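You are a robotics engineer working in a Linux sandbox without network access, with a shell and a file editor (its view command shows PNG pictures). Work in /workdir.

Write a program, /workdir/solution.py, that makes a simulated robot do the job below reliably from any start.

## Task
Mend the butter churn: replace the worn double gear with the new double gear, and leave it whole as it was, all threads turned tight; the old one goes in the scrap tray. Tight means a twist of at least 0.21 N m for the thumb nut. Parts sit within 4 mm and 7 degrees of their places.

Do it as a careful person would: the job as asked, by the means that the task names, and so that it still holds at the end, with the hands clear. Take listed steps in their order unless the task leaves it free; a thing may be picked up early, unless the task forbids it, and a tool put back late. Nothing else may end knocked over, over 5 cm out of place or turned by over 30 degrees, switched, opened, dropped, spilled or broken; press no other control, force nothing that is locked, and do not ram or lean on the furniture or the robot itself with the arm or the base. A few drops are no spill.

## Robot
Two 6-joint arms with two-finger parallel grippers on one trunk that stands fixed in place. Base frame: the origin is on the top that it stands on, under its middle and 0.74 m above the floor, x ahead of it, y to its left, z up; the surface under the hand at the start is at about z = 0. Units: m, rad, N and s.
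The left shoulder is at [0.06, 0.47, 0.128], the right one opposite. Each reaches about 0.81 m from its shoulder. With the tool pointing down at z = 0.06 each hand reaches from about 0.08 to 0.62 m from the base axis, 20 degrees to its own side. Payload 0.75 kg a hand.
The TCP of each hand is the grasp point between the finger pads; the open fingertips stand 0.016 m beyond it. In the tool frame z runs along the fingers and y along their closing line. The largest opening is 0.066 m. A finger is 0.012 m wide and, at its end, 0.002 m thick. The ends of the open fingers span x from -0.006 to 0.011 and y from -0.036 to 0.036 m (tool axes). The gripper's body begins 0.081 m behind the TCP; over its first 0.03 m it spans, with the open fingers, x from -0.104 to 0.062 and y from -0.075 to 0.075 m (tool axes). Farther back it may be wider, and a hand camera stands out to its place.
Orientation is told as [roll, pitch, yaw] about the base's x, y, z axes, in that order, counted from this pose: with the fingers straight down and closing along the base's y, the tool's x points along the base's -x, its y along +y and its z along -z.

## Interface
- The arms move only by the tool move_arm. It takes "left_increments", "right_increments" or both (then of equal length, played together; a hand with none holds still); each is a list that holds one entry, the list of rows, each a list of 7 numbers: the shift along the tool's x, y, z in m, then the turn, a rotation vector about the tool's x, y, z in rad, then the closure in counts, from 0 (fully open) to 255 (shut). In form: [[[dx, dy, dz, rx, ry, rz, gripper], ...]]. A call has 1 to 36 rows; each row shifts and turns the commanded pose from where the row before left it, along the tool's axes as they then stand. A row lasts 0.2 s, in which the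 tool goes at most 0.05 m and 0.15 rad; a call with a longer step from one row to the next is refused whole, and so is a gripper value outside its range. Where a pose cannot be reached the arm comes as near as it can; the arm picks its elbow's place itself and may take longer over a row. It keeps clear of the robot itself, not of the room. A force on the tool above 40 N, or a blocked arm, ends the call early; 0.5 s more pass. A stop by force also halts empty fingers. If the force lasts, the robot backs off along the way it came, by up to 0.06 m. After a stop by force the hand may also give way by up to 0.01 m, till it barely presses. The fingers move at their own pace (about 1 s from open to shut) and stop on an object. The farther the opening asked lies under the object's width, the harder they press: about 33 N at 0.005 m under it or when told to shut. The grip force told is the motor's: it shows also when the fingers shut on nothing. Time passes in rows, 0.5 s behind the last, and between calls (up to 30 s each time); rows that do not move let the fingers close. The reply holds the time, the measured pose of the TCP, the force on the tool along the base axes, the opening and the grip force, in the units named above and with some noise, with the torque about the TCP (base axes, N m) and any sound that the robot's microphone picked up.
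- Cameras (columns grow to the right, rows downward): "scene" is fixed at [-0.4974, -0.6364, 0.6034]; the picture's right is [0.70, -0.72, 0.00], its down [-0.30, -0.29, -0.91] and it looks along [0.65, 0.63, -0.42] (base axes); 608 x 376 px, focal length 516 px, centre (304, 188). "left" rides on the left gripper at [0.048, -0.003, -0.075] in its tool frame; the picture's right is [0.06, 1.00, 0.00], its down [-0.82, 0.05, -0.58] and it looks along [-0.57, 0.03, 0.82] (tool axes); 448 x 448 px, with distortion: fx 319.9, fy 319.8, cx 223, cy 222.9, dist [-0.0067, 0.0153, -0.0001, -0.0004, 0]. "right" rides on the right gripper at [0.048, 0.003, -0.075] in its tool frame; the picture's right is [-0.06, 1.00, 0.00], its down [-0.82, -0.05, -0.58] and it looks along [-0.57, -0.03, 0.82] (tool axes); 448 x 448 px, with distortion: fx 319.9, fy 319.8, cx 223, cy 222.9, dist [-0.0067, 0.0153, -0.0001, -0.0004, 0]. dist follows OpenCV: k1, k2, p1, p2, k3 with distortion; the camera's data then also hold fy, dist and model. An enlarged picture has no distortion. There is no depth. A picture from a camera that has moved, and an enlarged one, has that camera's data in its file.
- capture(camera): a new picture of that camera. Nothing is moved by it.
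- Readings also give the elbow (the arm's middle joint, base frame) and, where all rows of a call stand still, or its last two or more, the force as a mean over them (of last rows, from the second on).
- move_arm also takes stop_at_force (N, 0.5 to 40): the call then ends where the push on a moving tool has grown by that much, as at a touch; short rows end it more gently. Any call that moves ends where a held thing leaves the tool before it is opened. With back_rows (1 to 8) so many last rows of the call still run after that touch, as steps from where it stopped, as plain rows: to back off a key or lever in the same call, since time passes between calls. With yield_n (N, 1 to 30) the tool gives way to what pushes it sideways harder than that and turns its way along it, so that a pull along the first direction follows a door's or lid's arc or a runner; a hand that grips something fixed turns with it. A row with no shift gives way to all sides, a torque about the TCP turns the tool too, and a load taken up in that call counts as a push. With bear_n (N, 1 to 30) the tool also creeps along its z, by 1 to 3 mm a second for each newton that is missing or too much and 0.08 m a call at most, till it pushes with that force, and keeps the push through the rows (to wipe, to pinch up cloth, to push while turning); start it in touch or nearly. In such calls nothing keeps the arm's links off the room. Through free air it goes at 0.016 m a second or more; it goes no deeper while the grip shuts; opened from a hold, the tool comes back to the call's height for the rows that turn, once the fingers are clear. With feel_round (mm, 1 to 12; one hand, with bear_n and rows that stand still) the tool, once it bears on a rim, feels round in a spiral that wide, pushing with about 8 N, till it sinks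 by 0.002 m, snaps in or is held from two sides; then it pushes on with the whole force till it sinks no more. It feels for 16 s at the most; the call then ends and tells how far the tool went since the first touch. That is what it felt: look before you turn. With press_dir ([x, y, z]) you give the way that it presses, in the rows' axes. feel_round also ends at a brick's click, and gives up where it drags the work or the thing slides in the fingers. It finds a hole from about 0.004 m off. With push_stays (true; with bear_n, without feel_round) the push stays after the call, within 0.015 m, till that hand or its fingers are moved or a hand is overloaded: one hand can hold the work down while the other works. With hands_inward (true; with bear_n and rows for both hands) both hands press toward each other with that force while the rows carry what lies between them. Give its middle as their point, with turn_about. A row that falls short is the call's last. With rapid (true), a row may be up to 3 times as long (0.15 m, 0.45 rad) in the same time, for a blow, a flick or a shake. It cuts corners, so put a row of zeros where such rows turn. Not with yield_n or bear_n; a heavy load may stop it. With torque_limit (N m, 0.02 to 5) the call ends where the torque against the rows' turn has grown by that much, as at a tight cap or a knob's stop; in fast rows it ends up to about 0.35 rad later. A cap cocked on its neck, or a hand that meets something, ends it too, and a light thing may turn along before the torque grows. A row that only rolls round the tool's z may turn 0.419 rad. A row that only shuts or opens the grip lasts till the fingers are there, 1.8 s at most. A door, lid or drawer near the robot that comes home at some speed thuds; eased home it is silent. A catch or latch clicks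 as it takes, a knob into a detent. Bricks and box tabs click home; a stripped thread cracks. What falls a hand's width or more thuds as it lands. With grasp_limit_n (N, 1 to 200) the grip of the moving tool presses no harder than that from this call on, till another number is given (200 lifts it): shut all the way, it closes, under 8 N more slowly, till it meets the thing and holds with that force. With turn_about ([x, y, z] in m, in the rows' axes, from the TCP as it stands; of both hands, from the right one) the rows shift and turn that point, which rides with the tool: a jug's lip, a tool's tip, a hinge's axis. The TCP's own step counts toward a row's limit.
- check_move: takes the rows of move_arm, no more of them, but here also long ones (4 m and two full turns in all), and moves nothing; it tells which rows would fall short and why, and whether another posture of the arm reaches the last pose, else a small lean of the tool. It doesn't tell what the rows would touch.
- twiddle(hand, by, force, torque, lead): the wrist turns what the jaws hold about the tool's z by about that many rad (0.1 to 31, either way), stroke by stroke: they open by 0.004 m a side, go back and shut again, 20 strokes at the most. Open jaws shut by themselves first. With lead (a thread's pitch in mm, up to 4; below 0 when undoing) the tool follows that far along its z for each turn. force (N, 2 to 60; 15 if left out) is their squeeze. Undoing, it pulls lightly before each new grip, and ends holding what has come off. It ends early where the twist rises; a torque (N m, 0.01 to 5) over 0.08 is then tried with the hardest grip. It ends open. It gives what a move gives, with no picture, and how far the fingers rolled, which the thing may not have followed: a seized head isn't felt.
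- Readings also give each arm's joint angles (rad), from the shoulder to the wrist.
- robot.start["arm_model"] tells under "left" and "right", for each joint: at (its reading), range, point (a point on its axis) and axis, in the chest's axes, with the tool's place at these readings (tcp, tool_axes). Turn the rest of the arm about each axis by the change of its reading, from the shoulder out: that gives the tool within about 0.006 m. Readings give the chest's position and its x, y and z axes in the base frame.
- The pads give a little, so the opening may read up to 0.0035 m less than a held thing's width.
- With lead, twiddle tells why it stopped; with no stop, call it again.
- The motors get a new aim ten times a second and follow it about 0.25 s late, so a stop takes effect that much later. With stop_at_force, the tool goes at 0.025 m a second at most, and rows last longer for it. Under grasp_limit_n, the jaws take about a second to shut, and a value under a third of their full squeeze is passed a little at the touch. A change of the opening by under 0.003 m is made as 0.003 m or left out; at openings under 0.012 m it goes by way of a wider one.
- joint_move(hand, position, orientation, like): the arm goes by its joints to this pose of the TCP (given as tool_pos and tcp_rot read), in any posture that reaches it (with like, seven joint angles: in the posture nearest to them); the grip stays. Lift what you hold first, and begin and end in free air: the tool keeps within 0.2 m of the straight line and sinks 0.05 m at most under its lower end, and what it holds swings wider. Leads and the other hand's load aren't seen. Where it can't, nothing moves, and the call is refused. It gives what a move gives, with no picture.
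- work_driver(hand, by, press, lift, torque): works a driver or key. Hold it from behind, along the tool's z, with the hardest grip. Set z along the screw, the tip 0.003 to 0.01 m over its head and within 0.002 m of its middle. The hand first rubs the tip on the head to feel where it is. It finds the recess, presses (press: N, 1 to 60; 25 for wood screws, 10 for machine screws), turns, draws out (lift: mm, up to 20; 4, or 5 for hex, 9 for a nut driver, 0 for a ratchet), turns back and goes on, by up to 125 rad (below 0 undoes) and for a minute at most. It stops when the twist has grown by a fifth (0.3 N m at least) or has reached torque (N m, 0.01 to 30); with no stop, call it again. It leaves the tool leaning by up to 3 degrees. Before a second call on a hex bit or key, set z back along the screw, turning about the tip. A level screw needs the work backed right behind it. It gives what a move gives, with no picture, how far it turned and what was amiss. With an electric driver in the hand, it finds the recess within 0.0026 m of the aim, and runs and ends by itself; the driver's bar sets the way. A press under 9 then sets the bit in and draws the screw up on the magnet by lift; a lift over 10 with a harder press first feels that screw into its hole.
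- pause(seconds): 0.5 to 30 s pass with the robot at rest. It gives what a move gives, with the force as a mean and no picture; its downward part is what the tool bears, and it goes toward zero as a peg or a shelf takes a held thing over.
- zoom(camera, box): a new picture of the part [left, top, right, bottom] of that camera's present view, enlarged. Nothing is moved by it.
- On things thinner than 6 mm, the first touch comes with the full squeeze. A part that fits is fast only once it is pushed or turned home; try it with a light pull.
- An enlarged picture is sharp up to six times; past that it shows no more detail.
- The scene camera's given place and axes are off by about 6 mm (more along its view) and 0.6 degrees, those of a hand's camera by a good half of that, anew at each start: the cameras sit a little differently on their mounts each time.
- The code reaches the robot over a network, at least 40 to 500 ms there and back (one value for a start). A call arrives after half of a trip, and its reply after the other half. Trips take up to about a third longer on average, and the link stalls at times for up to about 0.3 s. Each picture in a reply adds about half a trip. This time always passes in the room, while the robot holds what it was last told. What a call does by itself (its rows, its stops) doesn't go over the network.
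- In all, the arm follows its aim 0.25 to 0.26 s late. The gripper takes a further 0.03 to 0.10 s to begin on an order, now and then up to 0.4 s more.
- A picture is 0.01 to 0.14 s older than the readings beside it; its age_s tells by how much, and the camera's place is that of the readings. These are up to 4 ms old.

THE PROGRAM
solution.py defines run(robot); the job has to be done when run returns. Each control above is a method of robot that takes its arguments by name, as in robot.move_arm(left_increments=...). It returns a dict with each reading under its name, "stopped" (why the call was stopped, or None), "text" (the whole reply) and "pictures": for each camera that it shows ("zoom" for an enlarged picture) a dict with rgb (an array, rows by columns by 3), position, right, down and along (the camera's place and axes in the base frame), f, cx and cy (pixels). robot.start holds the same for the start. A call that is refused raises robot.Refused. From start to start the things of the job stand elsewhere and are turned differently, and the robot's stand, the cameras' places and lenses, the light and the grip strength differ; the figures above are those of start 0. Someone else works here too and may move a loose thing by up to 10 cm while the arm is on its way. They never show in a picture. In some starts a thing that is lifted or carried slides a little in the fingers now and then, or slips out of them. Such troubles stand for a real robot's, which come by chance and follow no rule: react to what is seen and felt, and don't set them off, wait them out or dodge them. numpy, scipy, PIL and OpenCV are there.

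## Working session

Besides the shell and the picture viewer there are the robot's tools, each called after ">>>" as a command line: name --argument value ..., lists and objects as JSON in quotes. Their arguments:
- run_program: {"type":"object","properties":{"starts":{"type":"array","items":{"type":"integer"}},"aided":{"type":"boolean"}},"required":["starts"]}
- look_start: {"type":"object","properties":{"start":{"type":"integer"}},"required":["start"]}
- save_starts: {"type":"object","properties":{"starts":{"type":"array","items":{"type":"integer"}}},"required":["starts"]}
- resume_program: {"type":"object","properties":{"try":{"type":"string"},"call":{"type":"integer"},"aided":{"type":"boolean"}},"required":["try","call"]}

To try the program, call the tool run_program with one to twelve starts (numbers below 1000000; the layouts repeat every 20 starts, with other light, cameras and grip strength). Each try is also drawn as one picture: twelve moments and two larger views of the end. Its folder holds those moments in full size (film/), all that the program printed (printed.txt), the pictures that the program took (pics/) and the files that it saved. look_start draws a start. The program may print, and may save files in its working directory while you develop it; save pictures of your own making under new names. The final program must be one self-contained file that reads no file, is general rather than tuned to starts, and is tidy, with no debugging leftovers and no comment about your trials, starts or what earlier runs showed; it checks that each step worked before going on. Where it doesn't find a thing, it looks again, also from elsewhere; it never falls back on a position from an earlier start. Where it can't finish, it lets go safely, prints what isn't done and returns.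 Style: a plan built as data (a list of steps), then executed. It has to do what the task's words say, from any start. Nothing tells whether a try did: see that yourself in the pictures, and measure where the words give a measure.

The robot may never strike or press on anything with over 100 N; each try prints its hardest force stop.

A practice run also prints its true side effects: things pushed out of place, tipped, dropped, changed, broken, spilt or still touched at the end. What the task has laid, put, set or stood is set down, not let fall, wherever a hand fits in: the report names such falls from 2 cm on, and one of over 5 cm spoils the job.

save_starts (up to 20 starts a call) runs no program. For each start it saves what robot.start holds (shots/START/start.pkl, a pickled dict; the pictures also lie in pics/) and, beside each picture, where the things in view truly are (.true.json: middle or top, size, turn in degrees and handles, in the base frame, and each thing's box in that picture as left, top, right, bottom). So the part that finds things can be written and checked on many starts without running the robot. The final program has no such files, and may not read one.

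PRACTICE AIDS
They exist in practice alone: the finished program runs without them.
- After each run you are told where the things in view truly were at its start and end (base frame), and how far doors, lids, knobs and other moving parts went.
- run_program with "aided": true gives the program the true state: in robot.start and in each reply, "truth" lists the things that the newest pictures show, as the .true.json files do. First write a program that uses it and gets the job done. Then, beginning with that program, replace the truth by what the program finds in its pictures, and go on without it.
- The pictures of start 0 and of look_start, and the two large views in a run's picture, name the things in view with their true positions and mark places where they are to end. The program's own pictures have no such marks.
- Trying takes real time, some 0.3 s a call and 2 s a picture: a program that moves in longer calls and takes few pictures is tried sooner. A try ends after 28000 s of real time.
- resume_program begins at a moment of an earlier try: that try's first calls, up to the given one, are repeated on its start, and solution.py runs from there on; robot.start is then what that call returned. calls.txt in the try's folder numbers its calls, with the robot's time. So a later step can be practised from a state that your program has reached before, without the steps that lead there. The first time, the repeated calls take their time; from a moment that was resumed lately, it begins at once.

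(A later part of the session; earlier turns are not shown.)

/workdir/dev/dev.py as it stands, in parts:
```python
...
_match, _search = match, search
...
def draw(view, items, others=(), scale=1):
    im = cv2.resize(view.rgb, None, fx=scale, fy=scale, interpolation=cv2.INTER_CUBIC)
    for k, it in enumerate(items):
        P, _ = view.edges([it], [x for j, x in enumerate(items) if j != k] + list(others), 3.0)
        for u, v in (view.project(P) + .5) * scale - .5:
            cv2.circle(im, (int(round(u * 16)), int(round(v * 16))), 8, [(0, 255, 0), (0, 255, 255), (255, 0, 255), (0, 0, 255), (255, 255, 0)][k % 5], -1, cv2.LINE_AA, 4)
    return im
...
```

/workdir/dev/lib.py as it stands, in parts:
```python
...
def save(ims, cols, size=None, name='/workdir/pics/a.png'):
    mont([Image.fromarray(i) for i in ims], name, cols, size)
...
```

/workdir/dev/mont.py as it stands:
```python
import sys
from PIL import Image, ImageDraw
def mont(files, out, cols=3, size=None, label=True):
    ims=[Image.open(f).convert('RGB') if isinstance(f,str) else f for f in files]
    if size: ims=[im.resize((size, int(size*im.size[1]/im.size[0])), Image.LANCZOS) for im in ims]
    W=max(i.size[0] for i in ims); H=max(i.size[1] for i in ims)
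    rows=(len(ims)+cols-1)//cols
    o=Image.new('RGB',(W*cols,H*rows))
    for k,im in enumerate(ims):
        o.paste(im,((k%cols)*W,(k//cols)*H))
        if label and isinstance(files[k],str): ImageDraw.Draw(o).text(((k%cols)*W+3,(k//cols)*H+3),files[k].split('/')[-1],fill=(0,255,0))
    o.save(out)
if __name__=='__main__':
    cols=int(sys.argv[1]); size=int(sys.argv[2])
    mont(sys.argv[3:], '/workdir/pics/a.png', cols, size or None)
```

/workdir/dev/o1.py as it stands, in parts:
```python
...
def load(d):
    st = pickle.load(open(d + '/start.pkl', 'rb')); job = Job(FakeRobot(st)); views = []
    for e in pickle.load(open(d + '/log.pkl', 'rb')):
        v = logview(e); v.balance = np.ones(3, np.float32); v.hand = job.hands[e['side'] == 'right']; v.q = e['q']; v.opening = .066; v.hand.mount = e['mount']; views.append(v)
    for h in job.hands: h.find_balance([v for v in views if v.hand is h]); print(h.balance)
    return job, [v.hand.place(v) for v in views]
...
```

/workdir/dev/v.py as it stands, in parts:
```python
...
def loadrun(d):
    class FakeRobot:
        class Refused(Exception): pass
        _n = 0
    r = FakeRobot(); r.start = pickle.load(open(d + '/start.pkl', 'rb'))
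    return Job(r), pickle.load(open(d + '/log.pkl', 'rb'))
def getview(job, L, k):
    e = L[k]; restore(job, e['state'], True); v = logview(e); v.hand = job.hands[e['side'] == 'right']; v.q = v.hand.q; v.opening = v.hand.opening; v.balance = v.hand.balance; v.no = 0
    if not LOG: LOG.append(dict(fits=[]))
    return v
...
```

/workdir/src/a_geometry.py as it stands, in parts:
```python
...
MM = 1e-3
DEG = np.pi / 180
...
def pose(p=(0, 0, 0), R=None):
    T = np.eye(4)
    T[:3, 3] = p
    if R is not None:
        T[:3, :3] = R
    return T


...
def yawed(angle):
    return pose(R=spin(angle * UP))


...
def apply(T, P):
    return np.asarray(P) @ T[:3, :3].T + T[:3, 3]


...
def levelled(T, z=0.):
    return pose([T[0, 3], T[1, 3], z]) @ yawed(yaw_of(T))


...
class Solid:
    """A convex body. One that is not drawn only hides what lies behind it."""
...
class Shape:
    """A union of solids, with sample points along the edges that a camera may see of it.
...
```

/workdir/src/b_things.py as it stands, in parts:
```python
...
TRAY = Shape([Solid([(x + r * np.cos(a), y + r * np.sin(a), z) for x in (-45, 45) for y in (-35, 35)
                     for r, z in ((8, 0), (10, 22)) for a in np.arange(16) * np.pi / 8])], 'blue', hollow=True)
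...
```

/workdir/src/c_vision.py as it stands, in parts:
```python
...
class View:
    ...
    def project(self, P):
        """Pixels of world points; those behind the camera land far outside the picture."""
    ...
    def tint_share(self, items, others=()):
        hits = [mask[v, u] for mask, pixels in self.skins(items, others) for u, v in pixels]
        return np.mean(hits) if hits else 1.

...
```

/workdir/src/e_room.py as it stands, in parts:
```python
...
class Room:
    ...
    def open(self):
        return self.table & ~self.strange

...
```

```bash
cd /workdir && cat src/h_job.py src/i_plan.py; cat dev/dev.py dev/drop.py dev/p5.py dev/p6.py dev/p0.py dev/mk.sh dev/show.sh
```

```text
# ---------------------------------------------------------------- handling the parts

TRIES = 4
TRAY_FLOOR = 4 * MM
SPARE = ('cap', 'crank', 'collar', 'first nut', 'second nut', 'new gear')   # may be cleared away, in this order
PITCH, THREAD = 1.25 * MM, 7 * MM   # of the nuts, and how far they rise till they are off
TWISTS = (.3, .3, .27, .24)         # N m, asked for in turn in case the fingers slip
ROLL = 2.85                         # how far the wrist is rolled either way


class Job(Planner):
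    """The steps of the job, and the handling that they are made of."""

    # -- taking

    def reach_for(self, part, goals=(), hands=()):
        """Puts the open fingers of a hand round the part, and returns that hand."""
        for _ in range(TRIES):
            hand, grip = self.choose_grip(part, goals, hands)
            part.grip, hover = grip, part.hover(grip)
            hand.set_opening(grip.opening)
            self.travel(hand, hand.posture(backed(part.T @ grip.T, hover)))
            if self.check(hand, part):
                tool = part.T @ grip.T
                hand.go(backed(tool, hover - 8 * MM), step=.01)
                if hand.go(tool, step=.005, stop_at_force=10):
                    hand.settle(tool, 1 * MM)
                    return hand
                hand.go(backed(tool, hover), step=.01)
        raise Failed(f'the fingers do not get round the {part.name}')

    def lift(self, hand, part, height):
        """Shuts the fingers on a part and draws it out by that much."""
        on, start = part.on, hand.T
        hand.grip(0, grasp_limit_n=200)
        if abs(hand.opening - part.grip.width) < 2.5 * MM:
            part.put(part.T, hand)
            part.place[1, 3] -= apply(part.place @ part.grip.T, PADS)[1]
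            hand.hold = hand.opening
            if hand.go(backed(hand.T, height), step=.005, stop_at_force=15):
                return
            hand.go(start, step=.005, stop_at_force=5, touching=True)
        self.let_go(hand, part, on)
        raise Failed(f'the {part.name} does not come away')

    def take(self, part, goals=(), hands=()):
        """Lifts a part off the table or the churn, and returns the hand that has it."""
        if part.on not in self.hands:
            hand = self.reach_for(part, goals, hands)
            clear = 15 * MM if part.grip.proper else part.hover(part.grip)
            self.lift(hand, part, part.free if part.on is self.churn else clear)
        return part.on

    def fetch(self, part, target, goals):
        """Gets a part into a hand that reaches a goal on the target, by way of the table if need be.

        The goals are poses in the target's frame. Returns the hand and its goal.
        """
        for _ in range(2 * TRIES):
            places = [target.T @ goal for goal in goals]
            hand, grip = self.choose_grip(part, places)
            place = self.choose_goal(hand, part, grip, places)
            if place is None:
                takers = [self.other(hand)] if grip.fit_for_use else []
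                self.make_room(hand, part, grip, takers)
                self.park(self.take(part, hands=[hand]), part, takers)
            elif part.on is not hand:
                self.take(part, places)
            else:
                return hand, inv(target.T) @ place
        raise Failed(f'no hand can bring the {part.name} to its place')

    # -- putting down

    def bring(self, hand, part, goal, height):
        """Carries a part to that height over a goal, or as near as the arm gets."""
        q = hand.posture(goal @ inv(part.place))
        self.travel(hand, q if q is None else hand.ascent(q, hand.forward(q)[2, 3] + height)[-1])

    def glance(self, hand, part, target):
        """Looks at the part in the hand and at its target, and tells whether that is in its place."""
        view = hand.look()
        self.see(view, part)
        there = self.see(view, target)
        if there and target is self.churn and part.follows:
            self.see(view, self.things[part.follows])
        return there

    def offer(self, part, target, goals, height):
        """Brings a part, well held, to that height over one of its goals. Returns the hand and that goal."""
        for _ in range(TRIES):
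            hand, goal = self.fetch(part, target, goals)
            self.bring(hand, part, target.T @ goal, height)
            if not self.glance(hand, part, target):
                self.find(target)
            elif part.grip_of(hand).fit_for_use:
                return hand, goal
        raise Failed(f'the {part.name} is not brought to the {target.name}')

    def touch_down(self, hand, part, goal):
        """Lowers the part till it stands, and tells whether that was at the height of the goal."""
        if hand.go(raised(goal, 15 * MM) @ inv(part.place), step=.008):
            for _ in range(2):
                hand.go(raised(goal, -12 * MM) @ inv(part.place), step=.002, stop_at_force=4, touching=True)
                if -9 * MM < part.T[2, 3] - goal[2, 3] < 5 * MM:
                    return True
        hand.go(raised(goal, .04) @ inv(part.place), step=.01)
        return False

    def let_go(self, hand, part, on):
        """Opens the fingers, draws back from the part and makes sure where it has stayed."""
        grip = part.grip_of(hand)
        part.put(part.T, on)
        hand.grip(grip.opening)
        hand.go(backed(hand.T, part.hover(grip)), step=.01)
        if part.upright:
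            self.check(hand, part)
        else:
            self.find(part)

    def make_room(self, hand, part, grip, takers=()):
        """A free place for the part; where there is none, the other hand first clears parts over to its side."""
        other = self.other(hand)
        goal = self.free_place(hand, part, grip, takers)
        for spare in [self.things[name] for name in SPARE]:
            if (goal is None and spare.on is None and spare is not part and part.on is not hand
                    and length((spare.middle - hand.shoulder)[:2]) < .58 and self.gets_at(other, spare, spare.T)):
                self.park(self.take(spare, hands=[other]), spare)
                goal = self.free_place(hand, part, grip, takers)
        if goal is None:
            raise Failed(f'there is no room on the table for the {part.name}')
        return goal

    def park(self, hand, part, takers=()):
        goal = self.make_room(hand, part, part.grip_of(hand), takers)
        self.bring(hand, part, goal, .04)
        self.see(hand.look(), part)
        if not self.touch_down(hand, part, goal):
            self.room.bare &= length(self.room.cells - goal[:3, 3]) > .03
            raise Failed(f'the {part.name} found no level place on the table')
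        self.let_go(hand, part, None)

    # -- fitting

    def seat_of(self, part):
        """The pose in the churn in which a part belongs, turned to mesh with the one that it follows."""
        lead = self.things.get(part.follows)
        return part.seat @ yawed(part.ratio * wrapped(yaw_of(lead.place), lead.period) if lead else 0)

    def insert(self, part, short=0.):
        """Slides a part down onto its pin, shaft or studs, to within short of its seat, and keeps hold of it."""
        seat = self.seat_of(part)
        turns = np.arange(0, 2 * np.pi, part.period or 30 * DEG) if part.period < np.pi else [0]
        hand, goal = self.offer(part, self.churn, [seat @ yawed(turn) for turn in turns], part.free + 5 * MM)
        turn = inv(seat) @ goal

        def tool(height):
            return self.churn.T @ raised(self.seat_of(part), height) @ turn @ inv(part.place)

        def still_high():
            return (inv(self.churn.T @ part.seat) @ part.T)[2, 3]

        hand.go(tool(part.free), step=.005)
        for _ in range(TRIES):
            hand.go(tool(part.snug + 3.5 * MM), step=.005, stop_at_force=10)
            self.glance(hand, part, self.churn)
            hand.settle(tool(part.snug + 3 * MM), .5 * MM)
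            hand.go(tool(part.snug + 1.5 * MM), step=.003)
            for wiggle in range(4):
                hand.go(tool(short - 6 * MM), step=.003, stop_at_force=5, touching=True)
                if still_high() < short + 2.5 * MM:
                    return hand
                if wiggle < 3:
                    hand.wiggle((1.5 + wiggle) * MM, part.play)
            hand.go(raised(hand.T, part.free - still_high()), step=.005)
        raise Failed(f'the {part.name} does not go on')

    def check_seated(self, part):
        off = inv(part.seat) @ part.place
        if part.on is not self.churn or length(off[:3, 3]) > 2.5 * MM or tilt_of(off) > 5 * DEG:
            raise Failed(f'the {part.name} is not in its seat')

    def in_tray(self, part):
        return part.on not in self.hands and TRAY.distance(apply(inv(self.tray.T), part.middle - 10 * MM * UP)) < 0

    # -- threads

    @staticmethod
    def lift_of(nut):
        return nut.place[2, 3] - nut.seat[2, 3]

    def roll_range(self, hand):
        """How far the wrist can roll either way without coming near the trunk."""
        envelope = self.envelope(hand, self.group(self.churn))
        least = min(10 * MM, envelope.of_tool(hand.T) - 2 * MM)
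        ends = []
        for way in (-1, 1):
            roll = hand.q[5]
            while way * roll < ROLL and envelope.of_tool(hand.forward(np.r_[hand.q[:5], roll + way * .15])) > least:
                roll = np.clip(roll + way * .15, -ROLL, ROLL)
            ends.append(roll)
        if ends[1] - ends[0] < .6:
            raise Failed(f'the {hand.side} hand has no room to turn')
        return ends

    def regrip(self, hand, nut, roll, squeeze):
        """Opens, rolls the wrist to that angle, looks at the nut and takes it again."""
        hand.grip(nut.grip.opening)
        hand.send(hand.roll(roll - hand.q[5]))
        view = hand.look()
        if self.see(view, self.churn):
            self.see(view, nut)
        grip = nut.grips[0].T
        hand.settle(nut.T @ yawed(yaw_of(hand.T @ inv(nut.T @ grip))) @ grip, .8 * MM)
        hand.grip(0, grasp_limit_n=squeeze)
        if abs(hand.opening - nut.grip.width) > 3 * MM:
            self.let_go(hand, nut, self.churn)
            raise Failed(f'the {nut.name} is not between the fingers')

    def turn(self, hand, nut, roll, **how):
        """Turns the nut by rolling the wrist to that angle; returns the turn and whether nothing stopped it."""
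        start, height = hand.q[5], self.lift_of(nut)

        def rise(angle):
            return np.clip(height - angle * PITCH / (2 * np.pi), 0, THREAD) - height

        done = hand.send(hand.roll(roll - start, rise(roll - start)), **how)
        nut.place = raised(nut.place, rise(hand.q[5] - start))
        return hand.q[5] - start, done

    # -- the steps

    def reserve_room(self, name):
        part = self.things[name]
        hand, grip = self.choose_grip(part)
        self.reserved[part] = self.make_room(hand, part, grip)

    def lay_aside(self, name):
        part = self.things[name]
        for _ in range(TRIES):
            if part.on is None and self.handy(part):
                self.reserved.pop(part, None)
                return
            self.reserve_room(name)
            self.park(self.take(part), part)
        raise Failed(f'the {name} does not stand free')

    def unscrew(self, name):
        nut = self.things[name]
        if nut.on is self.churn:
            self.reserve_room(name)
            hand = self.reach_for(nut)
            low, high = self.roll_range(hand)
            left = ((THREAD - self.lift_of(nut)) / PITCH + .6) * 2 * np.pi
            while left > 0:
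                self.regrip(hand, nut, high, 200)
                turned, ran_free = self.turn(hand, nut, low)
                left += turned
                if not ran_free and turned > -.5:
                    self.let_go(hand, nut, self.churn)
                    raise Failed(f'the {name} does not turn')
            self.lift(hand, nut, nut.free - THREAD)
        self.lay_aside(name)

    def scrap(self, name):
        part = self.things[name]
        if not self.in_tray(part):
            goals = [pose(TRAY_FLOOR * UP) @ yawed(k * np.pi / 4) for k in range(8)]
            hand, goal = self.offer(part, self.tray, goals, .07)
            if self.touch_down(hand, part, levelled(self.tray.T) @ goal):
                self.let_go(hand, part, self.tray)
        if not self.in_tray(part):
            raise Failed(f'the {name} is not in the tray')

    def fit(self, name):
        part = self.things[name]
        self.let_go(self.insert(part), part, self.churn)
        self.check_seated(part)

    def screw_on(self, name):
        nut = self.things[name]
        if nut.on is self.churn:
            hand = self.reach_for(nut)
        else:
            hand = self.insert(nut, short=THREAD)
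            nut.put(nut.T, self.churn)
            hand.grip(nut.grip.opening)
        low, high = self.roll_range(hand)
        left = (THREAD / PITCH + 4) * 2 * np.pi
        while left > 0:
            self.regrip(hand, nut, low, 12)
            turned, ran_free = self.turn(hand, nut, high, torque_limit=.1)
            left -= max(turned, 1)
            if not ran_free:
                self.regrip(hand, nut, (low + high) / 2, 200)
                if any(hand.twist(torque, PITCH) for torque in TWISTS):
                    break
        self.let_go(hand, nut, self.churn)
        self.check_seated(nut)
        if left <= 0:
            raise Failed(f'the {name} does not get tight')

    # -- when something has gone wrong

    def carried(self):
        return [part for part in self.things.values() if part.on in self.hands]

    def write_off_drops(self):
        for part in self.carried():
            hand = part.on
            if not hand.hold:
                part.put(pose(self.below(part)) @ part.shape.laid(part.T[:3, :3]), None)
                part.missing = True
                hand.grip(part.grip.opening)

    def take_stock(self):
        """Sets down what the hands carry, and finds whatever has gone astray."""
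        self.write_off_drops()
        for part in self.carried():
            self.park(part.on, part)
        for thing in self.things.values():
            if thing.missing:
                self.find(thing)

    def withdraw(self):
        """Lowers what is still carried onto whatever is under it, lets go and takes the hands away."""
        self.write_off_drops()
        for part in self.carried():
            hand = part.on
            self.busy = hand
            hand.go(raised(hand.T, -part.middle[2]), step=.005, stop_at_force=5, touching=True)
            part.put(part.T, None)
            hand.grip(part.grip.opening)
        self.rest()

# ---------------------------------------------------------------- the plan

PLAN = [
    ('look_round',),
    ('reserve_room', 'bridge'),
    ('lay_aside', 'cap'),
    ('lay_aside', 'crank'),
    ('lay_aside', 'collar'),
    ('unscrew', 'first nut'),
    ('unscrew', 'second nut'),
    ('lay_aside', 'bridge'),
    ('lay_aside', 'crank gear'),
    ('scrap', 'worn gear'),
    ('fit', 'new gear'),
    ('fit', 'crank gear'),
    ('fit', 'bridge'),
    ('screw_on', 'second nut'),
    ('screw_on', 'first nut'),
    ('fit', 'collar'),
    ('fit', 'crank'),
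    ('fit', 'cap'),
    ('rest',),
]
ATTEMPTS = 5


def carry_out(job, action, *names):
    """Does one step, beginning it anew where something goes wrong. Tells whether it is done."""
    for _ in range(ATTEMPTS):
        try:
            job.take_stock()
            getattr(job, action)(*names)
            return True
        except Failed as trouble:
            print(f'{" ".join([action, *names])}: {trouble}')
    return False


def run(robot):
    job = Job(robot)
    for k, step in enumerate(PLAN):
        if not carry_out(job, *step):
            print('Not done:', '; '.join(' '.join(step) for step in PLAN[k:]))
            for last_resort in (job.take_stock, job.withdraw):
                with suppress(Failed):
                    last_resort()
            return


# ================================================================ DEV
import pickle, time, os, sys, traceback
from copy import copy
from PIL import Image
np.set_printoptions(precision=2, suppress=True, linewidth=200)
LOG, MOVES, DEV = [], [], dict(step='', job=None)
def dump(): pickle.dump(LOG, open('log.pkl', 'wb')); pickle.dump(MOVES, open('moves.pkl', 'wb'))
def notes(r): return [l for l in r['text'].split('\n') if not l.startswith(('left_', 'right_', 'chest', 'clock', 'truth')) and 'joints allow' not in l]
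def truth(r, name): return [x for x in r.get('truth', []) if x['name'] == name]
def mmdeg(d): return np.r_[d[:3] * 1e3, np.degrees(d[3:])]
def caller(k=2):
    f = sys._getframe(k); names = []
    while f and len(names) < 3 and f.f_code.co_name not in ('carry_out', 'run2'):
        if not f.f_code.co_name.startswith(('_', '<')) and f.f_code.co_name not in ('follow',): names.append(f.f_code.co_name)
        f = f.f_back
    return '<'.join(names)
_send = Hand.send
def _logged(self, rows, **how):
    e = dict(side=self.side, q0=self.q.copy(), aim=self.aim.copy(), sag=self.sag.copy(), rows=np.array(rows), how=how, bias=self.bias.copy(), who=caller(), step=DEV['step'])
    try: ok = _send(self, rows, **how)
    except Failed:
        print('    LOST #%d' % self.robot._n, self.T[:3, 3] * 1e3, self.opening, notes(self.reply)); raise
    r = self.reply
    e.update(q=self.q.copy(), ok=ok, t=r['clock'], F=self.reading('contact_force'), M=self.reading('moment'), w=self.opening); MOVES.append(e)
    miss = mmdeg(gap(self.T, DEV.pop('goal'))) if 'goal' in DEV else ''
    n = ' | '.join(x[:110] for x in notes(r) if not x.startswith('stops so far')).replace('the force on the tool changed by as much as was asked; the commanded pose now lie', 'F')
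    print('    %s #%d t%.0f %s p' % (self.side[0], self.robot._n, r['clock'], e['who']), self.T[:3, 3] * 1e3, 'r%.2f' % self.q[5], 'miss', miss, 'F', e['F'], 'Mz %.2f w%.1f' % (e['M'][2], self.opening * 1e3), n)
    return ok
Hand.send = _logged
_twist = Hand.twist
def _tw(self, *a):
    g = self.reading('grip_force'); ok = _twist(self, *a); print('    TWIST', a[0], ok, 'grip', g, notes(self.reply), 'yaws', [x['yaw'] for n in ('thumb nut', 'gear bridge') for x in truth(self.reply, n)]); return ok
Hand.twist = _tw
_follow = Hand.follow
def _f(self, path, *a, **k):
    DEV['goal'] = self.forward(path[-1]); return _follow(self, path, *a, **k)
Hand.follow = _f
def state(job):
    nm = lambda on: None if on is None else getattr(on, 'name', None) or on.side
    return dict(v=2, hands=[{k: copy(getattr(h, k)) for k in ('bias', 'mount', 'balance', 'aim', 'sag', 'closure', 'q', 'opening', 'hold')} for h in job.hands],
                extra={n: (t.missing, (t.grip.T, t.grip.width, t.grip.proper) if isinstance(t, Part) else None) for n, t in job.things.items()},
                things={n: (nm(t.on), copy(t.place)) for n, t in job.things.items()}, room={k: getattr(job.room, k).copy() for k in ('bare', 'table', 'strange')}, busy=nm(job.busy), reserved={p.name: T.copy() for p, T in job.reserved.items()})
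def restore(job, s, pose_too=False):
    if 'v' not in s:
        s['v'] = 1
        for k in ('bias', 'aim', 'sag', 'q'): s['hands'][0][k][5] *= -1
    if s['v'] == 1:
        s['v'] = 2; sh = pose([.6e-3, 0, 0])
        for d in s['hands']: d['mount'] = sh @ d['mount']; d['bias'][6] -= .6e-3
        for n, (on, place) in s['things'].items():
            if on in ('left', 'right'): s['things'][n] = (on, sh @ place)
    for n, (missing, g) in s.get('extra', {}).items():
        job.things[n].missing = missing
        if g: job.things[n].grip = Grip(*g)
    by = lambda n: None if n is None else job.things.get(n) or job.hands[n == 'right']
    for h, d in zip(job.hands, s['hands']):
        for k, v in d.items():
            if pose_too or k not in ('q', 'opening'): setattr(h, k, copy(v))
    for n, (on, place) in s['things'].items():
        job.things[n].on, job.things[n].place = by(on), copy(place)
    for k, v in s.get('room', {}).items(): setattr(job.room, k, v.copy())
    job.busy = by(s['busy']); job.reserved = {by(n): T for n, T in s.get('reserved', {}).items()}
_look = Hand.look
def _l(self):
    v = _look(self); v.no = len(LOG); s = state(DEV['job']); s.pop('room')
    LOG.append(dict(tag=DEV['step'], who=caller(), side=self.side, rgb=v.rgb, T=v.T, focal=v.focal, centre=v.centre, lens=v.lens, fingers=[T for _, T in v.fingers], q=v.q, state=s, fits=[], call=self.robot._n))
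    return v
Hand.look = _l
_see = Scene.see
def _s(self, view, thing):
    before = thing.T.copy(); DEV['fits'] = []; ok = _see(self, view, thing)
    print('  see[%d]' % view.no, thing.name, ok, ' '.join('%.2f/%d' % (m.score, m.count) for m in DEV['fits']), 'change', mmdeg(gap(thing.T, before, PLATE.middle if thing is self.churn else (0, 0, 0))),
          *(('place', mmdeg(gap(thing.place, getattr(thing, 'seat', np.eye(4))))) if thing.on is self.churn else ('tilt %.1f z %.1f' % (tilt_of(thing.T) / DEG, thing.T[2, 3] * 1e3),)))
    LOG[view.no]['fits'].append((thing.name, thing.T.copy(), ok)); return ok
Scene.see = _s
_match, _search = match, search
def match(*a, **k):
    m = _match(*a, **k)
    if not DEV.get('in'): DEV.setdefault('fits', []).append(m)
    return m
def search(*a, **k):
    DEV['in'] = True; m = _search(*a, **k); DEV['in'] = False; DEV.setdefault('fits', []).append(m); return m
_rec = Scene.recognise
_recc = Scene.recognise_churn
Scene.recognise_churn = lambda self, view, spot, yaws: _r(self, view, self.churn, spot, yaws)
def _r(self, view, thing, spot, yaws=None):
    if thing is self.churn and yaws is None: return _rec(self, view, thing, spot)
    DEV['fits'] = []; f = _rec(self, view, thing, spot) if yaws is None else _recc(self, view, spot, yaws)
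    print('  recognise[%d]' % view.no, thing.name, spot * 1e3, ' '.join('%.2f/%d' % (m.score, m.count) for m in DEV['fits']), f.T[:3, 3] * 1e3, 'yaw %.1f tilt %.1f' % (yaw_of(f.T) / DEG, tilt_of(f.T) / DEG))
    LOG[view.no]['fits'].append((thing.name, f.T.copy(), f.score > KNOWN)); return f
Scene.recognise = _r
def draw(view, items, others=(), scale=1):
    im = cv2.resize(view.rgb, None, fx=scale, fy=scale, interpolation=cv2.INTER_CUBIC)
    for k, it in enumerate(items):
        P, _ = view.edges([it], [x for j, x in enumerate(items) if j != k] + list(others), 3.0)
        for u, v in (view.project(P) + .5) * scale - .5:
            cv2.circle(im, (int(round(u * 16)), int(round(v * 16))), 8, [(0, 255, 0), (0, 255, 255), (255, 0, 255), (0, 0, 255), (255, 255, 0)][k % 5], -1, cv2.LINE_AA, 4)
    return im
_Job_init = Job.__init__
def _ji(self, robot):
    _Job_init(self, robot); DEV['job'] = self
    if RESUME:
        restore(self, pickle.load(open(RESUME, 'rb')))
Job.__init__ = _ji
_carry = carry_out
def carry_out(job, *step):
    DEV['step'] = ' '.join(step); t = time.time(); c = time.process_time(); n = job.hands[0].robot._n
    pickle.dump(state(job), open('state_%04d.pkl' % n, 'wb'))
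    print('==', DEV['step'], 'from call', n)
    ok = _carry(job, *step); print('   done', ok, 'real %.0f cpu %.0f' % (time.time() - t, time.process_time() - c))
    if step[0] == 'look_round': print('bias', *[np.r_[np.degrees(h.bias[:6]), mmdeg(h.bias[6:])] for h in job.hands], *[(n, t.T[:3, 3] * 1e3, round(yaw_of(t.T) / DEG)) for n, t in job.things.items() if t.on is None and t.place is not None], sep='\n   ')
    pickle.dump(state(job), open('state_%04d.pkl' % job.hands[0].robot._n, 'wb')); dump(); return ok
RESUME = None
_run = run
class Tee:
    def __init__(s, f): s.f = f
    def write(s, x): s.f.write(x); s.f.flush()
    def flush(s): pass
def run(robot):
    sys.stdout = Tee(open('out.txt', 'w'))
    if RESUME: robot.start = dict(robot.start, pictures=pickle.load(open(os.path.dirname(RESUME) + '/start.pkl', 'rb'))['pictures'])
    pickle.dump(dict(robot.start), open('start.pkl', 'wb'))
    try: _run(robot)
    except Exception: traceback.print_exc(file=sys.stdout); raise
    finally:
        dump(); sys.stdout = sys.__stdout__
        print(''.join(l for l in open('out.txt') if not l.startswith((' ', '==', 'bias')))[-900:])

# ---- drop tests: let parts fall in various ways, and recover them
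def drop(self, name, how, seed):
    part = self.things[name]; rng = np.random.default_rng(seed)
    if DEV.get('dropped') != (name, how, seed):
        DEV['dropped'] = (name, how, seed)
        hand = self.take(part)
        if how == 'churn':
            T = hand.T.copy(); a = rng.uniform(0, 6.28); T[:3, 3] = apply(self.churn.T, [.05 * np.cos(a), .04 * np.sin(a), .27])
            q = hand.posture(T)
            if q is None:
                T[:3, :3] = spin(bearing(T[:3, 3] - hand.shoulder) * UP) @ FINGERS_DOWN; q = hand.posture(T)
            self.travel(hand, q)
        else:
            goal = self.free_place(hand, part, replace(part.grip_of(hand), proper=False))
            self.bring(hand, part, goal, .1)
            env = self.envelope(hand)
            for k in range(200):
                T = raised(hand.T, rng.uniform(-.04, .03)) @ pose(R=spin([rng.uniform(-.2, .2), rng.choice([-1, 1]) * how * DEG, 0]))
                T = pose(T[:3, 3], spin(rng.uniform(-2, 2) * UP) @ T[:3, :3])
                q = hand.posture(T)
                if q is not None and env.of_arm(q) > .02: self.travel(hand, q); break
        hand.grip(MAX_OPENING); hand.send([hand.still()] * 8)
        print('DROP', name, how, 'from', (part.middle * 1e3).round())
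        raise Failed('dropped')
    self.lay_aside(name)
Job.drop = drop
_find = Scene.find
def _fi(self, thing, views=()):
    n = len(LOG); _find(self, thing, views)
    print('FOUND', thing.name, 'after', len(LOG) - n, 'pictures at', (thing.middle * 1e3).round(), 'tilt %.0f' % (tilt_of(thing.T) / DEG), getattr(thing.on, 'name', None), 'view', len(LOG) - 1)
Scene.find = _fi
def carry_out(job, action, *names):
    DEV['step'] = ' '.join(map(str, (action, *names))); t = time.time(); n = job.hands[0].robot._n
    pickle.dump(state(job), open('state_%04d.pkl' % n, 'wb')); print('==', DEV['step'], 'from call', n); ok = False
    for _ in range(ATTEMPTS):
        try:
            job.take_stock(); getattr(job, action)(*names); ok = True; break
        except Failed as trouble:
            print(DEV['step'] + ':', trouble)
            if 'not to be found' in str(trouble): break
    print('   done', ok, 'real %.0f' % (time.time() - t)); pickle.dump(state(job), open('state_%04d.pkl' % job.hands[0].robot._n, 'wb')); dump(); return ok
PLAN = [('look_round',), ('lay_aside', 'cap'), ('lay_aside', 'crank'), ('lay_aside', 'collar'), ('unscrew', 'first nut'),
        ('drop', 'first nut', 75, 1), ('drop', 'first nut', 85, 2), ('drop', 'new gear', 80, 3), ('drop', 'crank', 70, 4), ('drop', 'cap', 80, 5), ('drop', 'first nut', 'churn', 6), ('drop', 'collar', 'churn', 7), ('rest',)]
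def _run(robot):
    job = Job(robot)
    for step in PLAN:
        if not carry_out(job, *step): return
def _run(robot):
    def mv(rows, **k):
        r = robot.move_arm(left_increments=[rows], **k); print(notes(r), r['left_tool_pos'], r['left_gripper_width'], r['left_contact_force'], r['left_grip_force'])
    ims = []
    def pic(): ims.append(robot.zoom(camera='left', box=[130, 90, 300, 260])['pictures']['zoom']['rgb'])
    pic()
    for k in range(7):
        mv([[0, 0, -.006, 0, 0, 0, 255]] + [[0] * 6 + [255]]); pic()
    Image.fromarray(np.vstack([np.hstack([cv2.resize(i, (400, 400)) for i in ims[k:k + 4]]) for k in (0, 4)])).save('/workdir/pics/a.png')

#!/bin/sh
cd /workdir && cat src/[a-z]_*.py dev/dev.py $(for p in "$@"; do echo dev/$p.py; done) > solution.py && python3 -c "import solution; solution.run"
#!/bin/sh
# show.sh run from to
sed -n "/== $2/,/== ${3:-NONE}/p" runs/$1/out.txt | sed 's/  */ /g; s/\[ /[/g; s/ \]/]/g; s/stopped in row \([0-9]*\) ([a-z]* hand): the force on the tool changed.*/STOP\1/; s/<insert<fit//; s/<insert<screw_on//; s/<screw_on//' | cut -c1-${W:-190}
```

```bash
cd /workdir && cat dev/v.py dev/sim.py dev/lib.py | head -150; ls shots | head -30; python3 - <<'E'
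import json,glob
for f in sorted(glob.glob('shots/*/pics/000_scene.true.json'))[:20]:
    d=json.load(open(f))
    d=d if isinstance(d,list) else d.get('things',d)
    for x in d:
        if 'tray' in x['name']: print(f,x)
E
```

```text
"""usage: v.py rundir cols size idx... : montage of logged views with fits drawn (idx may be a:b)"""
exec(open('/workdir/dev/lib.py').read())
def loadrun(d):
    class FakeRobot:
        class Refused(Exception): pass
        _n = 0
    r = FakeRobot(); r.start = pickle.load(open(d + '/start.pkl', 'rb'))
    return Job(r), pickle.load(open(d + '/log.pkl', 'rb'))
def getview(job, L, k):
    e = L[k]; restore(job, e['state'], True); v = logview(e); v.hand = job.hands[e['side'] == 'right']; v.q = v.hand.q; v.opening = v.hand.opening; v.balance = v.hand.balance; v.no = 0
    if not LOG: LOG.append(dict(fits=[]))
    return v
def mapim(room, items=()):
    im = np.zeros(room.bare.shape + (3,), np.uint8); im[room.table] = 70; im[room.bare] = 200; im[room.strange] = (im[room.strange] * .4 + [150, 0, 0]).astype(np.uint8)
    im = cv2.resize(im, None, fx=5, fy=5, interpolation=cv2.INTER_NEAREST)
    for shape, T in list(items) + room.body:
        for p in apply(T, shape.dots): cv2.circle(im, tuple(int(x) for x in ((p - room.CORNER) / CELL * 5 + 2)[[1, 0]]), 1, (0, 0, 255), -1)
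    return im[::-1, ::-1].copy()
if __name__ == '__main__':
    job, L = loadrun(sys.argv[1]); ims = []
    idx = [k for a in sys.argv[4:] for k in (range(*map(int, a.split(':'))) if ':' in a else [int(a)]) if k < len(L)]
    for k in idx:
        v = getview(job, L, k); items = []
        for name, T, ok in L[k]['fits']:
            t = job.things[name]; t.put(T, t.on)
        seen = {m.name: m for name, T, ok in L[k]['fits'] for m in job.group(job.things[name])}
        sc = 2 if int(sys.argv[3]) > 448 else 1
        im = draw(v, [m.item for m in seen.values()] + (job.room.body if os.environ.get('BODY') else []), v.fingers, sc) if not os.environ.get('RAW') else v.rgb.copy()
        cv2.putText(im, '%d %s' % (k, L[k]['tag']), (4, 20 * sc), 0, .6 * sc, (255, 255, 0), 2); ims.append(im)
    save(ims, int(sys.argv[2]), int(sys.argv[3]))
"""offline dry run of the plan after look_round, with ideal arms and blind trust"""
exec(open('/workdir/dev/v.py').read().split("if __name__")[0])
VERB=os.environ.get('V')
def dry(d):
    job,L=loadrun(d); DEV['job']=job
    restore(job,pickle.load(open(sorted(glob.glob(d+'/state_*'))[1],'rb')),True)
    out=[]; worst=[1,'']; cnt=[0,0]
    def follow(self,path,step=.035,touching=False,**how):
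        cnt[0]+=1
        if not touching and 'stop_at_force' not in how and step>.02:
            env=job.envelope(self); c=min(env.of_arm(q) for q in path[:-3] or path)
            c0=min(env.of_arm(self.q),env.of_arm(path[-1]))
            if c<min(c0-.004,.012): out.append('[route %.0f<%.0f]'%(c*1e3,c0*1e3))
        self.q=path[-1].copy()
        if touching: self.q=self.solve(raised(self.T,.012 if how['stop_at_force']==4 else .006),self.q)
        self.aim=self.q.copy(); return not touching
    def send(self,rows,**how):
        cnt[0]+=1
        if any(r[5] for r in rows): self.q=self.aim.copy()
        self.opening=MAX_OPENING*(1-self.closure/255)
        if self.closure==255: self.opening=min((p for p in job.things.values() if isinstance(p,Part)),key=lambda p:length((p.T@p.grip.T)[:3,3]-self.T[:3,3])).grip.width
        return 'torque_limit' not in how
    Hand.follow,Hand.send=follow,send
    def look(self): cnt[1]+=1; return 1
    Hand.look=look
    Scene.see=lambda self,view,thing: True
    def tighten(self,*a):
        for n in job.things.values():
            if 'nut' in n.name and n.on is job.churn: n.place=n.seat.copy()
        return True
    Hand.twist=tighten
    def close_on(self,hand,part,h):
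        env=self.envelope(hand,[part,*(self.group(self.churn) if part.on is self.churn else ())])
        out.append('%s%.0f%s'%(hand.side[0].upper(),env.of_arm(hand.q)*1e3,'' if part.grip.proper else '*')); _close(self,hand,part,h)
    Job.lift=close_on
    def roll_range(self,hand):
        r=_rr(self,hand); out.append('roll %.1f'%(r[1]-r[0])); return r
    Job.roll_range=roll_range
    ims=[]; line=[]
    for step in PLAN[1:]:
        t=time.time(); out.clear()
        try: getattr(job,step[0])(*step[1:])
        except Failed as e: out.append('FAIL '+str(e)); line.append(' '.join([step[-1]]+out)); break
        line.append(' '.join([step[-1]]+out)+(' (%.0fs)'%(time.time()-t) if time.time()-t>4 else ''))
        if step[0]=='scrap': ims.append(mapim(job.room,job.items()))
    print(d,cnt,' | '.join(line),flush=True)
    return ims[0] if ims else mapim(job.room,job.items())
_close,_rr=Job.lift,Job.roll_range
if __name__=='__main__':
    from multiprocessing import Pool
    ims=Pool(2).map(dry,sys.argv[1:])
    save([i[40:460,100:720] for i in ims],4,465,'/workdir/pics/b.png')
import sys, pickle, glob, json, os, time
_src = ''.join(open(f).read() for f in sorted(glob.glob('/workdir/src/[a-z]_*.py')))
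exec(compile(_src + open('/workdir/dev/dev.py').read(), 'all', 'exec'))
sys.path.insert(0, '/workdir/dev')
from mont import mont
def logview(e):
    v = View.__new__(View); v.rgb = e['rgb']; v.size = np.array(v.rgb.shape[1::-1]); v.T = e['T'].copy(); v.focal = e['focal']; v.centre = e['centre']; v.lens = e['lens']
    v.light = v.blurred(.7) + 8
    v.fingers = [(FINGERS[s], T) for s, T in zip(FINGERS, e['fingers'])]
    return v
def save(ims, cols, size=None, name='/workdir/pics/a.png'):
    mont([Image.fromarray(i) for i in ims], name, cols, size)
def fileview(f):
    j = json.load(open(f[:-4] + '.json')); j['rgb'] = np.array(Image.open(f).convert('RGB')); v = View(j); v.fingers = []; return v
0
1
10
11
12
13
14
15
16
17
18
19
2
3
4
5
6
7
8
9
shots/8/pics/000_scene.true.json {'name': 'scrap tray', 'centre': [0.056, 0.25, 0.011], 'size': [0.11, 0.09, 0.022], 'yaw': -73.0, 'tilt': 0, 'foot_top_z': [0.0, 0.022], 'box': [227, 276, 284, 316]}
```

```bash
cd /workdir && grep -h "recognise.*scrap tray\|see.*scrap tray" runs/02[0-6]*/out.txt | cut -c1-200; for r in runs/02[0-6]*; do echo $r $(grep -c "scrap tray" $r/out.txt); done
```

```text
  recognise[40] scrap tray [ 85.21 157.99   0.  ] 0.96/230 [ 88.56 147.68  -7.47] yaw 107.9 tilt 0.5
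  recognise[20] scrap tray [312.88  95.21   0.  ] 0.85/158 [315.63  87.79  -1.26] yaw 105.6 tilt 0.8
  recognise[20] scrap tray [137.51 235.69   0.  ] 0.98/235 [143.83 225.24  -8.14] yaw 123.9 tilt 0.5
  recognise[20] scrap tray [175.79 133.09   0.  ] 0.91/175 [175.87 125.27  -3.08] yaw 63.1 tilt 0.9
  recognise[20] scrap tray [291.09  86.87   0.  ] 0.95/189 [292.37  81.05  -2.83] yaw 81.2 tilt 0.7
  recognise[20] scrap tray [141.92 165.08   0.  ] 0.92/230 [145.24 155.66 -10.71] yaw 41.6 tilt 1.3
  recognise[20] scrap tray [ 93.64 152.27   0.  ] 0.88/211 [ 92.69 143.67  -5.26] yaw 82.7 tilt 1.9
  recognise[20] scrap tray [ 46.75 157.12   0.  ] 0.95/242 [ 46.3  151.87  -0.85] yaw 9.9 tilt 1.1
  recognise[20] scrap tray [ 17.81 169.88   0.  ] 0.86/177 [ 16.14 162.4   -2.45] yaw 60.8 tilt 1.8
  recognise[20] scrap tray [310.71  95.26   0.  ] 0.92/221 [314.47  87.02  -6.46] yaw 105.7 tilt 0.7
  recognise[20] scrap tray [171.96 132.19   0.  ] 0.94/191 [174.67 127.31  -3.38] yaw 62.5 tilt 1.1
  see[7] scrap tray True 0.93/141 change [ 0.3   0.62 -0.19 -0.82  0.79  0.13] tilt 0.1 z -3.6
  see[8] scrap tray True 0.69/282 0.62/260 change [ 0.29 -0.22  2.15  1.03 -0.14 -0.17] tilt 1.1 z -1.4
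  recognise[20] scrap tray [ 85.13 161.24   0.  ] 0.96/230 [ 89.11 148.43  -7.32] yaw 107.9 tilt 2.1
  see[72] scrap tray True 0.93/115 change [-1.09  2.08  0.54  2.2   0.69  0.14] tilt 0.2 z -6.8
  see[73] scrap tray True 0.94/126 change [ 0.26  0.35 -0.26  0.02 -0.08  0.05] tilt 0.2 z -7.0
  see[74] scrap tray True 0.92/124 change [ 0.05 -0.47  0.17  0.17 -0.05 -0.01] tilt 0.3 z -6.9
  recognise[20] scrap tray [259.61 195.27   0.  ] 0.95/192 [262.45 186.68  -4.5 ] yaw 82.2 tilt 0.7
  recognise[20] scrap tray [ 58.6  258.35   0.  ] 0.77/211 [ 63.12 243.6  -10.9 ] yaw 106.4 tilt 1.6
  recognise[20] scrap tray [ 14.05 171.39   0.  ] 0.86/173 [ 16.11 162.17  -3.81] yaw 60.8 tilt 2.4
  recognise[20] scrap tray [ 13.51 170.62   0.  ] 0.85/172 [ 15.49 161.33  -2.99] yaw 60.6 tilt 2.7
  see[59] scrap tray True 0.99/106 change [-1.26 -0.47 -1.91  1.55  2.2   0.35] tilt 0.2 z -4.9
  see[60] scrap tray True 0.85/285 change [-0.35  0.61  1.7   0.13 -1.   -0.13] tilt 0.8 z -3.2
  recognise[20] scrap tray [255.66  89.93   0.  ] 0.95/222 [262.09  83.59  -6.92] yaw 146.5 tilt 0.3
  recognise[20] scrap tray [ 69.56 250.49   0.  ] 0.91/176 [ 70.54 243.33  -1.82] yaw 61.2 tilt 0.6
  recognise[20] scrap tray [258.9  196.01   0.  ] 0.90/226 [259.97 190.97  -1.18] yaw 82.7 tilt 1.3
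  see[83] scrap tray True 0.94/139 change [ 0.79 -0.68  1.76 -1.05 -1.18 -0.17] tilt 0.3 z 0.6
  see[84] scrap tray True 0.78/293 change [ 0.23  0.1  -0.02  0.56 -0.84  0.36] tilt 1.1 z 0.6
  recognise[20] scrap tray [ 60.79 256.66   0.  ] 0.82/231 [ 60.86 245.58  -6.69] yaw 106.2 tilt 1.4
  recognise[20] scrap tray [289.88  78.62   0.  ] 0.62/163 [294.15  73.3   -5.56] yaw 31.9 tilt 0.8
  recognise[20] scrap tray [293.87  74.43   0.  ] 0.68/179 [294.71  73.95  -4.7 ] yaw 27.3 tilt 2.6
runs/020_start40 2
runs/020_start41 2
runs/020_start42 2
runs/020_start43 2
runs/020_start44 2
runs/020_start46 2
runs/020_start47 2
runs/020_start49 2
runs/020_start50 0
runs/020_start51 2
runs/021_start41 2
runs/021_start43 2
runs/022_start43 2
runs/023_start43 0
runs/024_start60 5
runs/024_start65 2
runs/024_start68 2
runs/024_start71 2
runs/025_start71 4
runs/025_start72 2
runs/025_start73 2
runs/025_start85 4
runs/026_start88 2
runs/026_start94 3
```

```bash
cd /workdir && cat > dev/t1.py <<'E'
exec(open('/workdir/dev/v.py').read().split("if __name__")[0])
ims=[]
for r,k in [('026_start94',20),('026_start88',20),('025_start85',20),('025_start71',20),('024_start68',20),('020_start42',20)]:
    job,L=loadrun('runs/'+r); v=getview(job,L,k)
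    T=[T for n,T,ok in L[k]['fits'] if n=='scrap tray'][-1]
    im=draw(v,[(TRAY,T)],v.fingers,2); p=(v.project(apply(T,TRAY.middle))[0]*2).astype(int)
    im=np.pad(im,((300,300),(300,300),(0,0)))[p[1]+40:p[1]+560,p[0]+40:p[0]+560]; ims.append(im)
save(ims,3,520)
E
python3 dev/t1.py
```

```text
(no output)
```

View /workdir/pics/a.png

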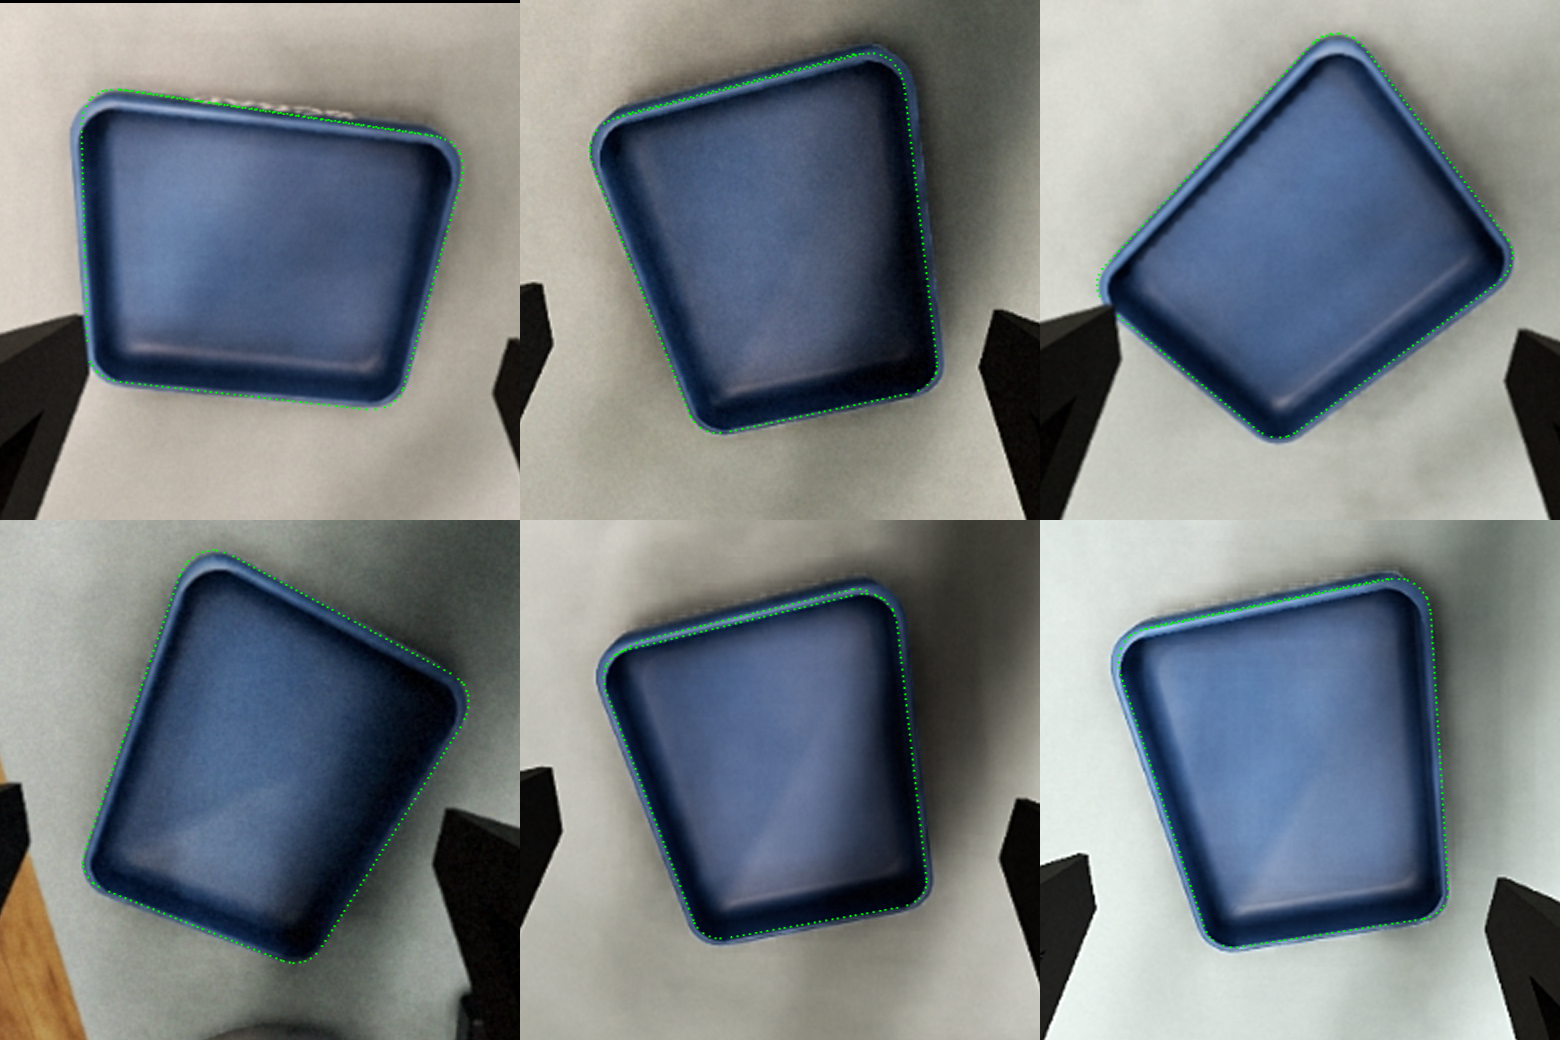

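```bash
cd /workdir && cat > dev/t2.py <<'E'
exec(open('/workdir/dev/v.py').read().split("if __name__")[0])
data=[]
for r in sorted(glob.glob('runs/02[0-6]*')):
    try: job,L=loadrun(r)
    except Exception as e: continue
    for k,e in enumerate(L):
        Ts=[T for n,T,ok in e['fits'] if n=='scrap tray']
        if Ts and e['tag']=='look_round':
            data.append((r,getview(job,L,k),Ts[-1])); break
def rounded(rings,hx,hy):
    return Solid([(x + r * np.cos(a), y + r * np.sin(a), z) for x in (-hx, hx) for y in (-hy, hy) for r, z in rings for a in np.arange(16) * np.pi / 8])
def mk(R,w,b,X=55,Y=45):
    return Shape([rounded(((R-b,0),(R,22)),X-R,Y-R),rounded(((R-w,21),(R-w,22.3)),X-R,Y-R)],'blue',hollow=True)
def ev(sh,show=False):
    out=[];ims=[]
    for r,v,T in data:
        fits=[_match(v,[(sh,pose())],levelled(T,z)@yawed(y*DEG),v.fingers,(8*MM,3*DEG),(3,2,2,1,.7)) for z in (0,-.004,.004) for y in (-3,3)]
        f=max(fits,key=lambda f:f.score); out.append((f.score,f.count,f.T[2,3]*1e3,v.tint_share([(sh,f.T)],v.fingers)))
        if show:
            im=draw(v,[(sh,f.T)],v.fingers,2); p=(v.project(apply(f.T,TRAY.middle))[0]*2).astype(int)
            ims.append(np.pad(im,((300,300),(300,300),(0,0)))[p[1]+40:p[1]+560,p[0]+40:p[0]+560])
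    if show: save(ims[-6:],3,520)
    return np.array(out)
for a in [(10,2,2),(10,2.5,2),(10,3,2),(10,3.5,2),(10,3,0),(10,3,4),(9,3,2),(11,3,2),(12,3,2),(11,2.5,2),(11,2.5,0)]:
    o=ev(mk(*a)); print(a,o.mean(0),o.min(0),o[:,2].std())
ev(mk(10,3,2),True)
E
OMP_NUM_THREADS=1 python3 dev/t2.py
```

```text
(10, 2, 2) [  0.88 359.57  -2.23   0.93] [  0.77 239.    -5.67   0.8 ] 1.6198650782827408
(10, 2.5, 2) [  0.89 366.76  -1.17   0.91] [  0.76 231.    -3.31   0.77] 1.6113818651868967
(10, 3, 2) [  0.86 348.57   0.02   0.9 ] [  0.76 233.    -2.53   0.74] 1.717302562694701
(10, 3.5, 2) [  0.78 315.24   0.21   0.88] [  0.67 210.    -5.7    0.74] 2.4157778200136275
(10, 3, 0) [  0.85 368.1   -1.45   0.89] [  0.73 226.    -3.9    0.74] 1.171544062995869
(10, 3, 4) [  0.88 339.29  -0.24   0.9 ] [  0.78 219.    -2.5    0.79] 1.1491593710339467
(9, 3, 2) [  0.84 342.43   0.09   0.89] [  0.75 231.    -2.67   0.74] 1.9197882333275431
(11, 3, 2) [  0.88 355.43   0.14   0.91] [  0.77 231.    -2.35   0.77] 1.6941064601949398
(12, 3, 2) [  0.9  361.95   0.37   0.91] [  0.76 225.    -2.25   0.73] 1.5251007098917562
(11, 2.5, 2) [  0.91 370.14  -1.05   0.91] [  0.76 229.    -3.17   0.76] 1.5091736544360221
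(11, 2.5, 0) [  0.89 386.29  -1.65   0.91] [  0.78 233.    -3.04   0.74] 0.9719718789972852
```

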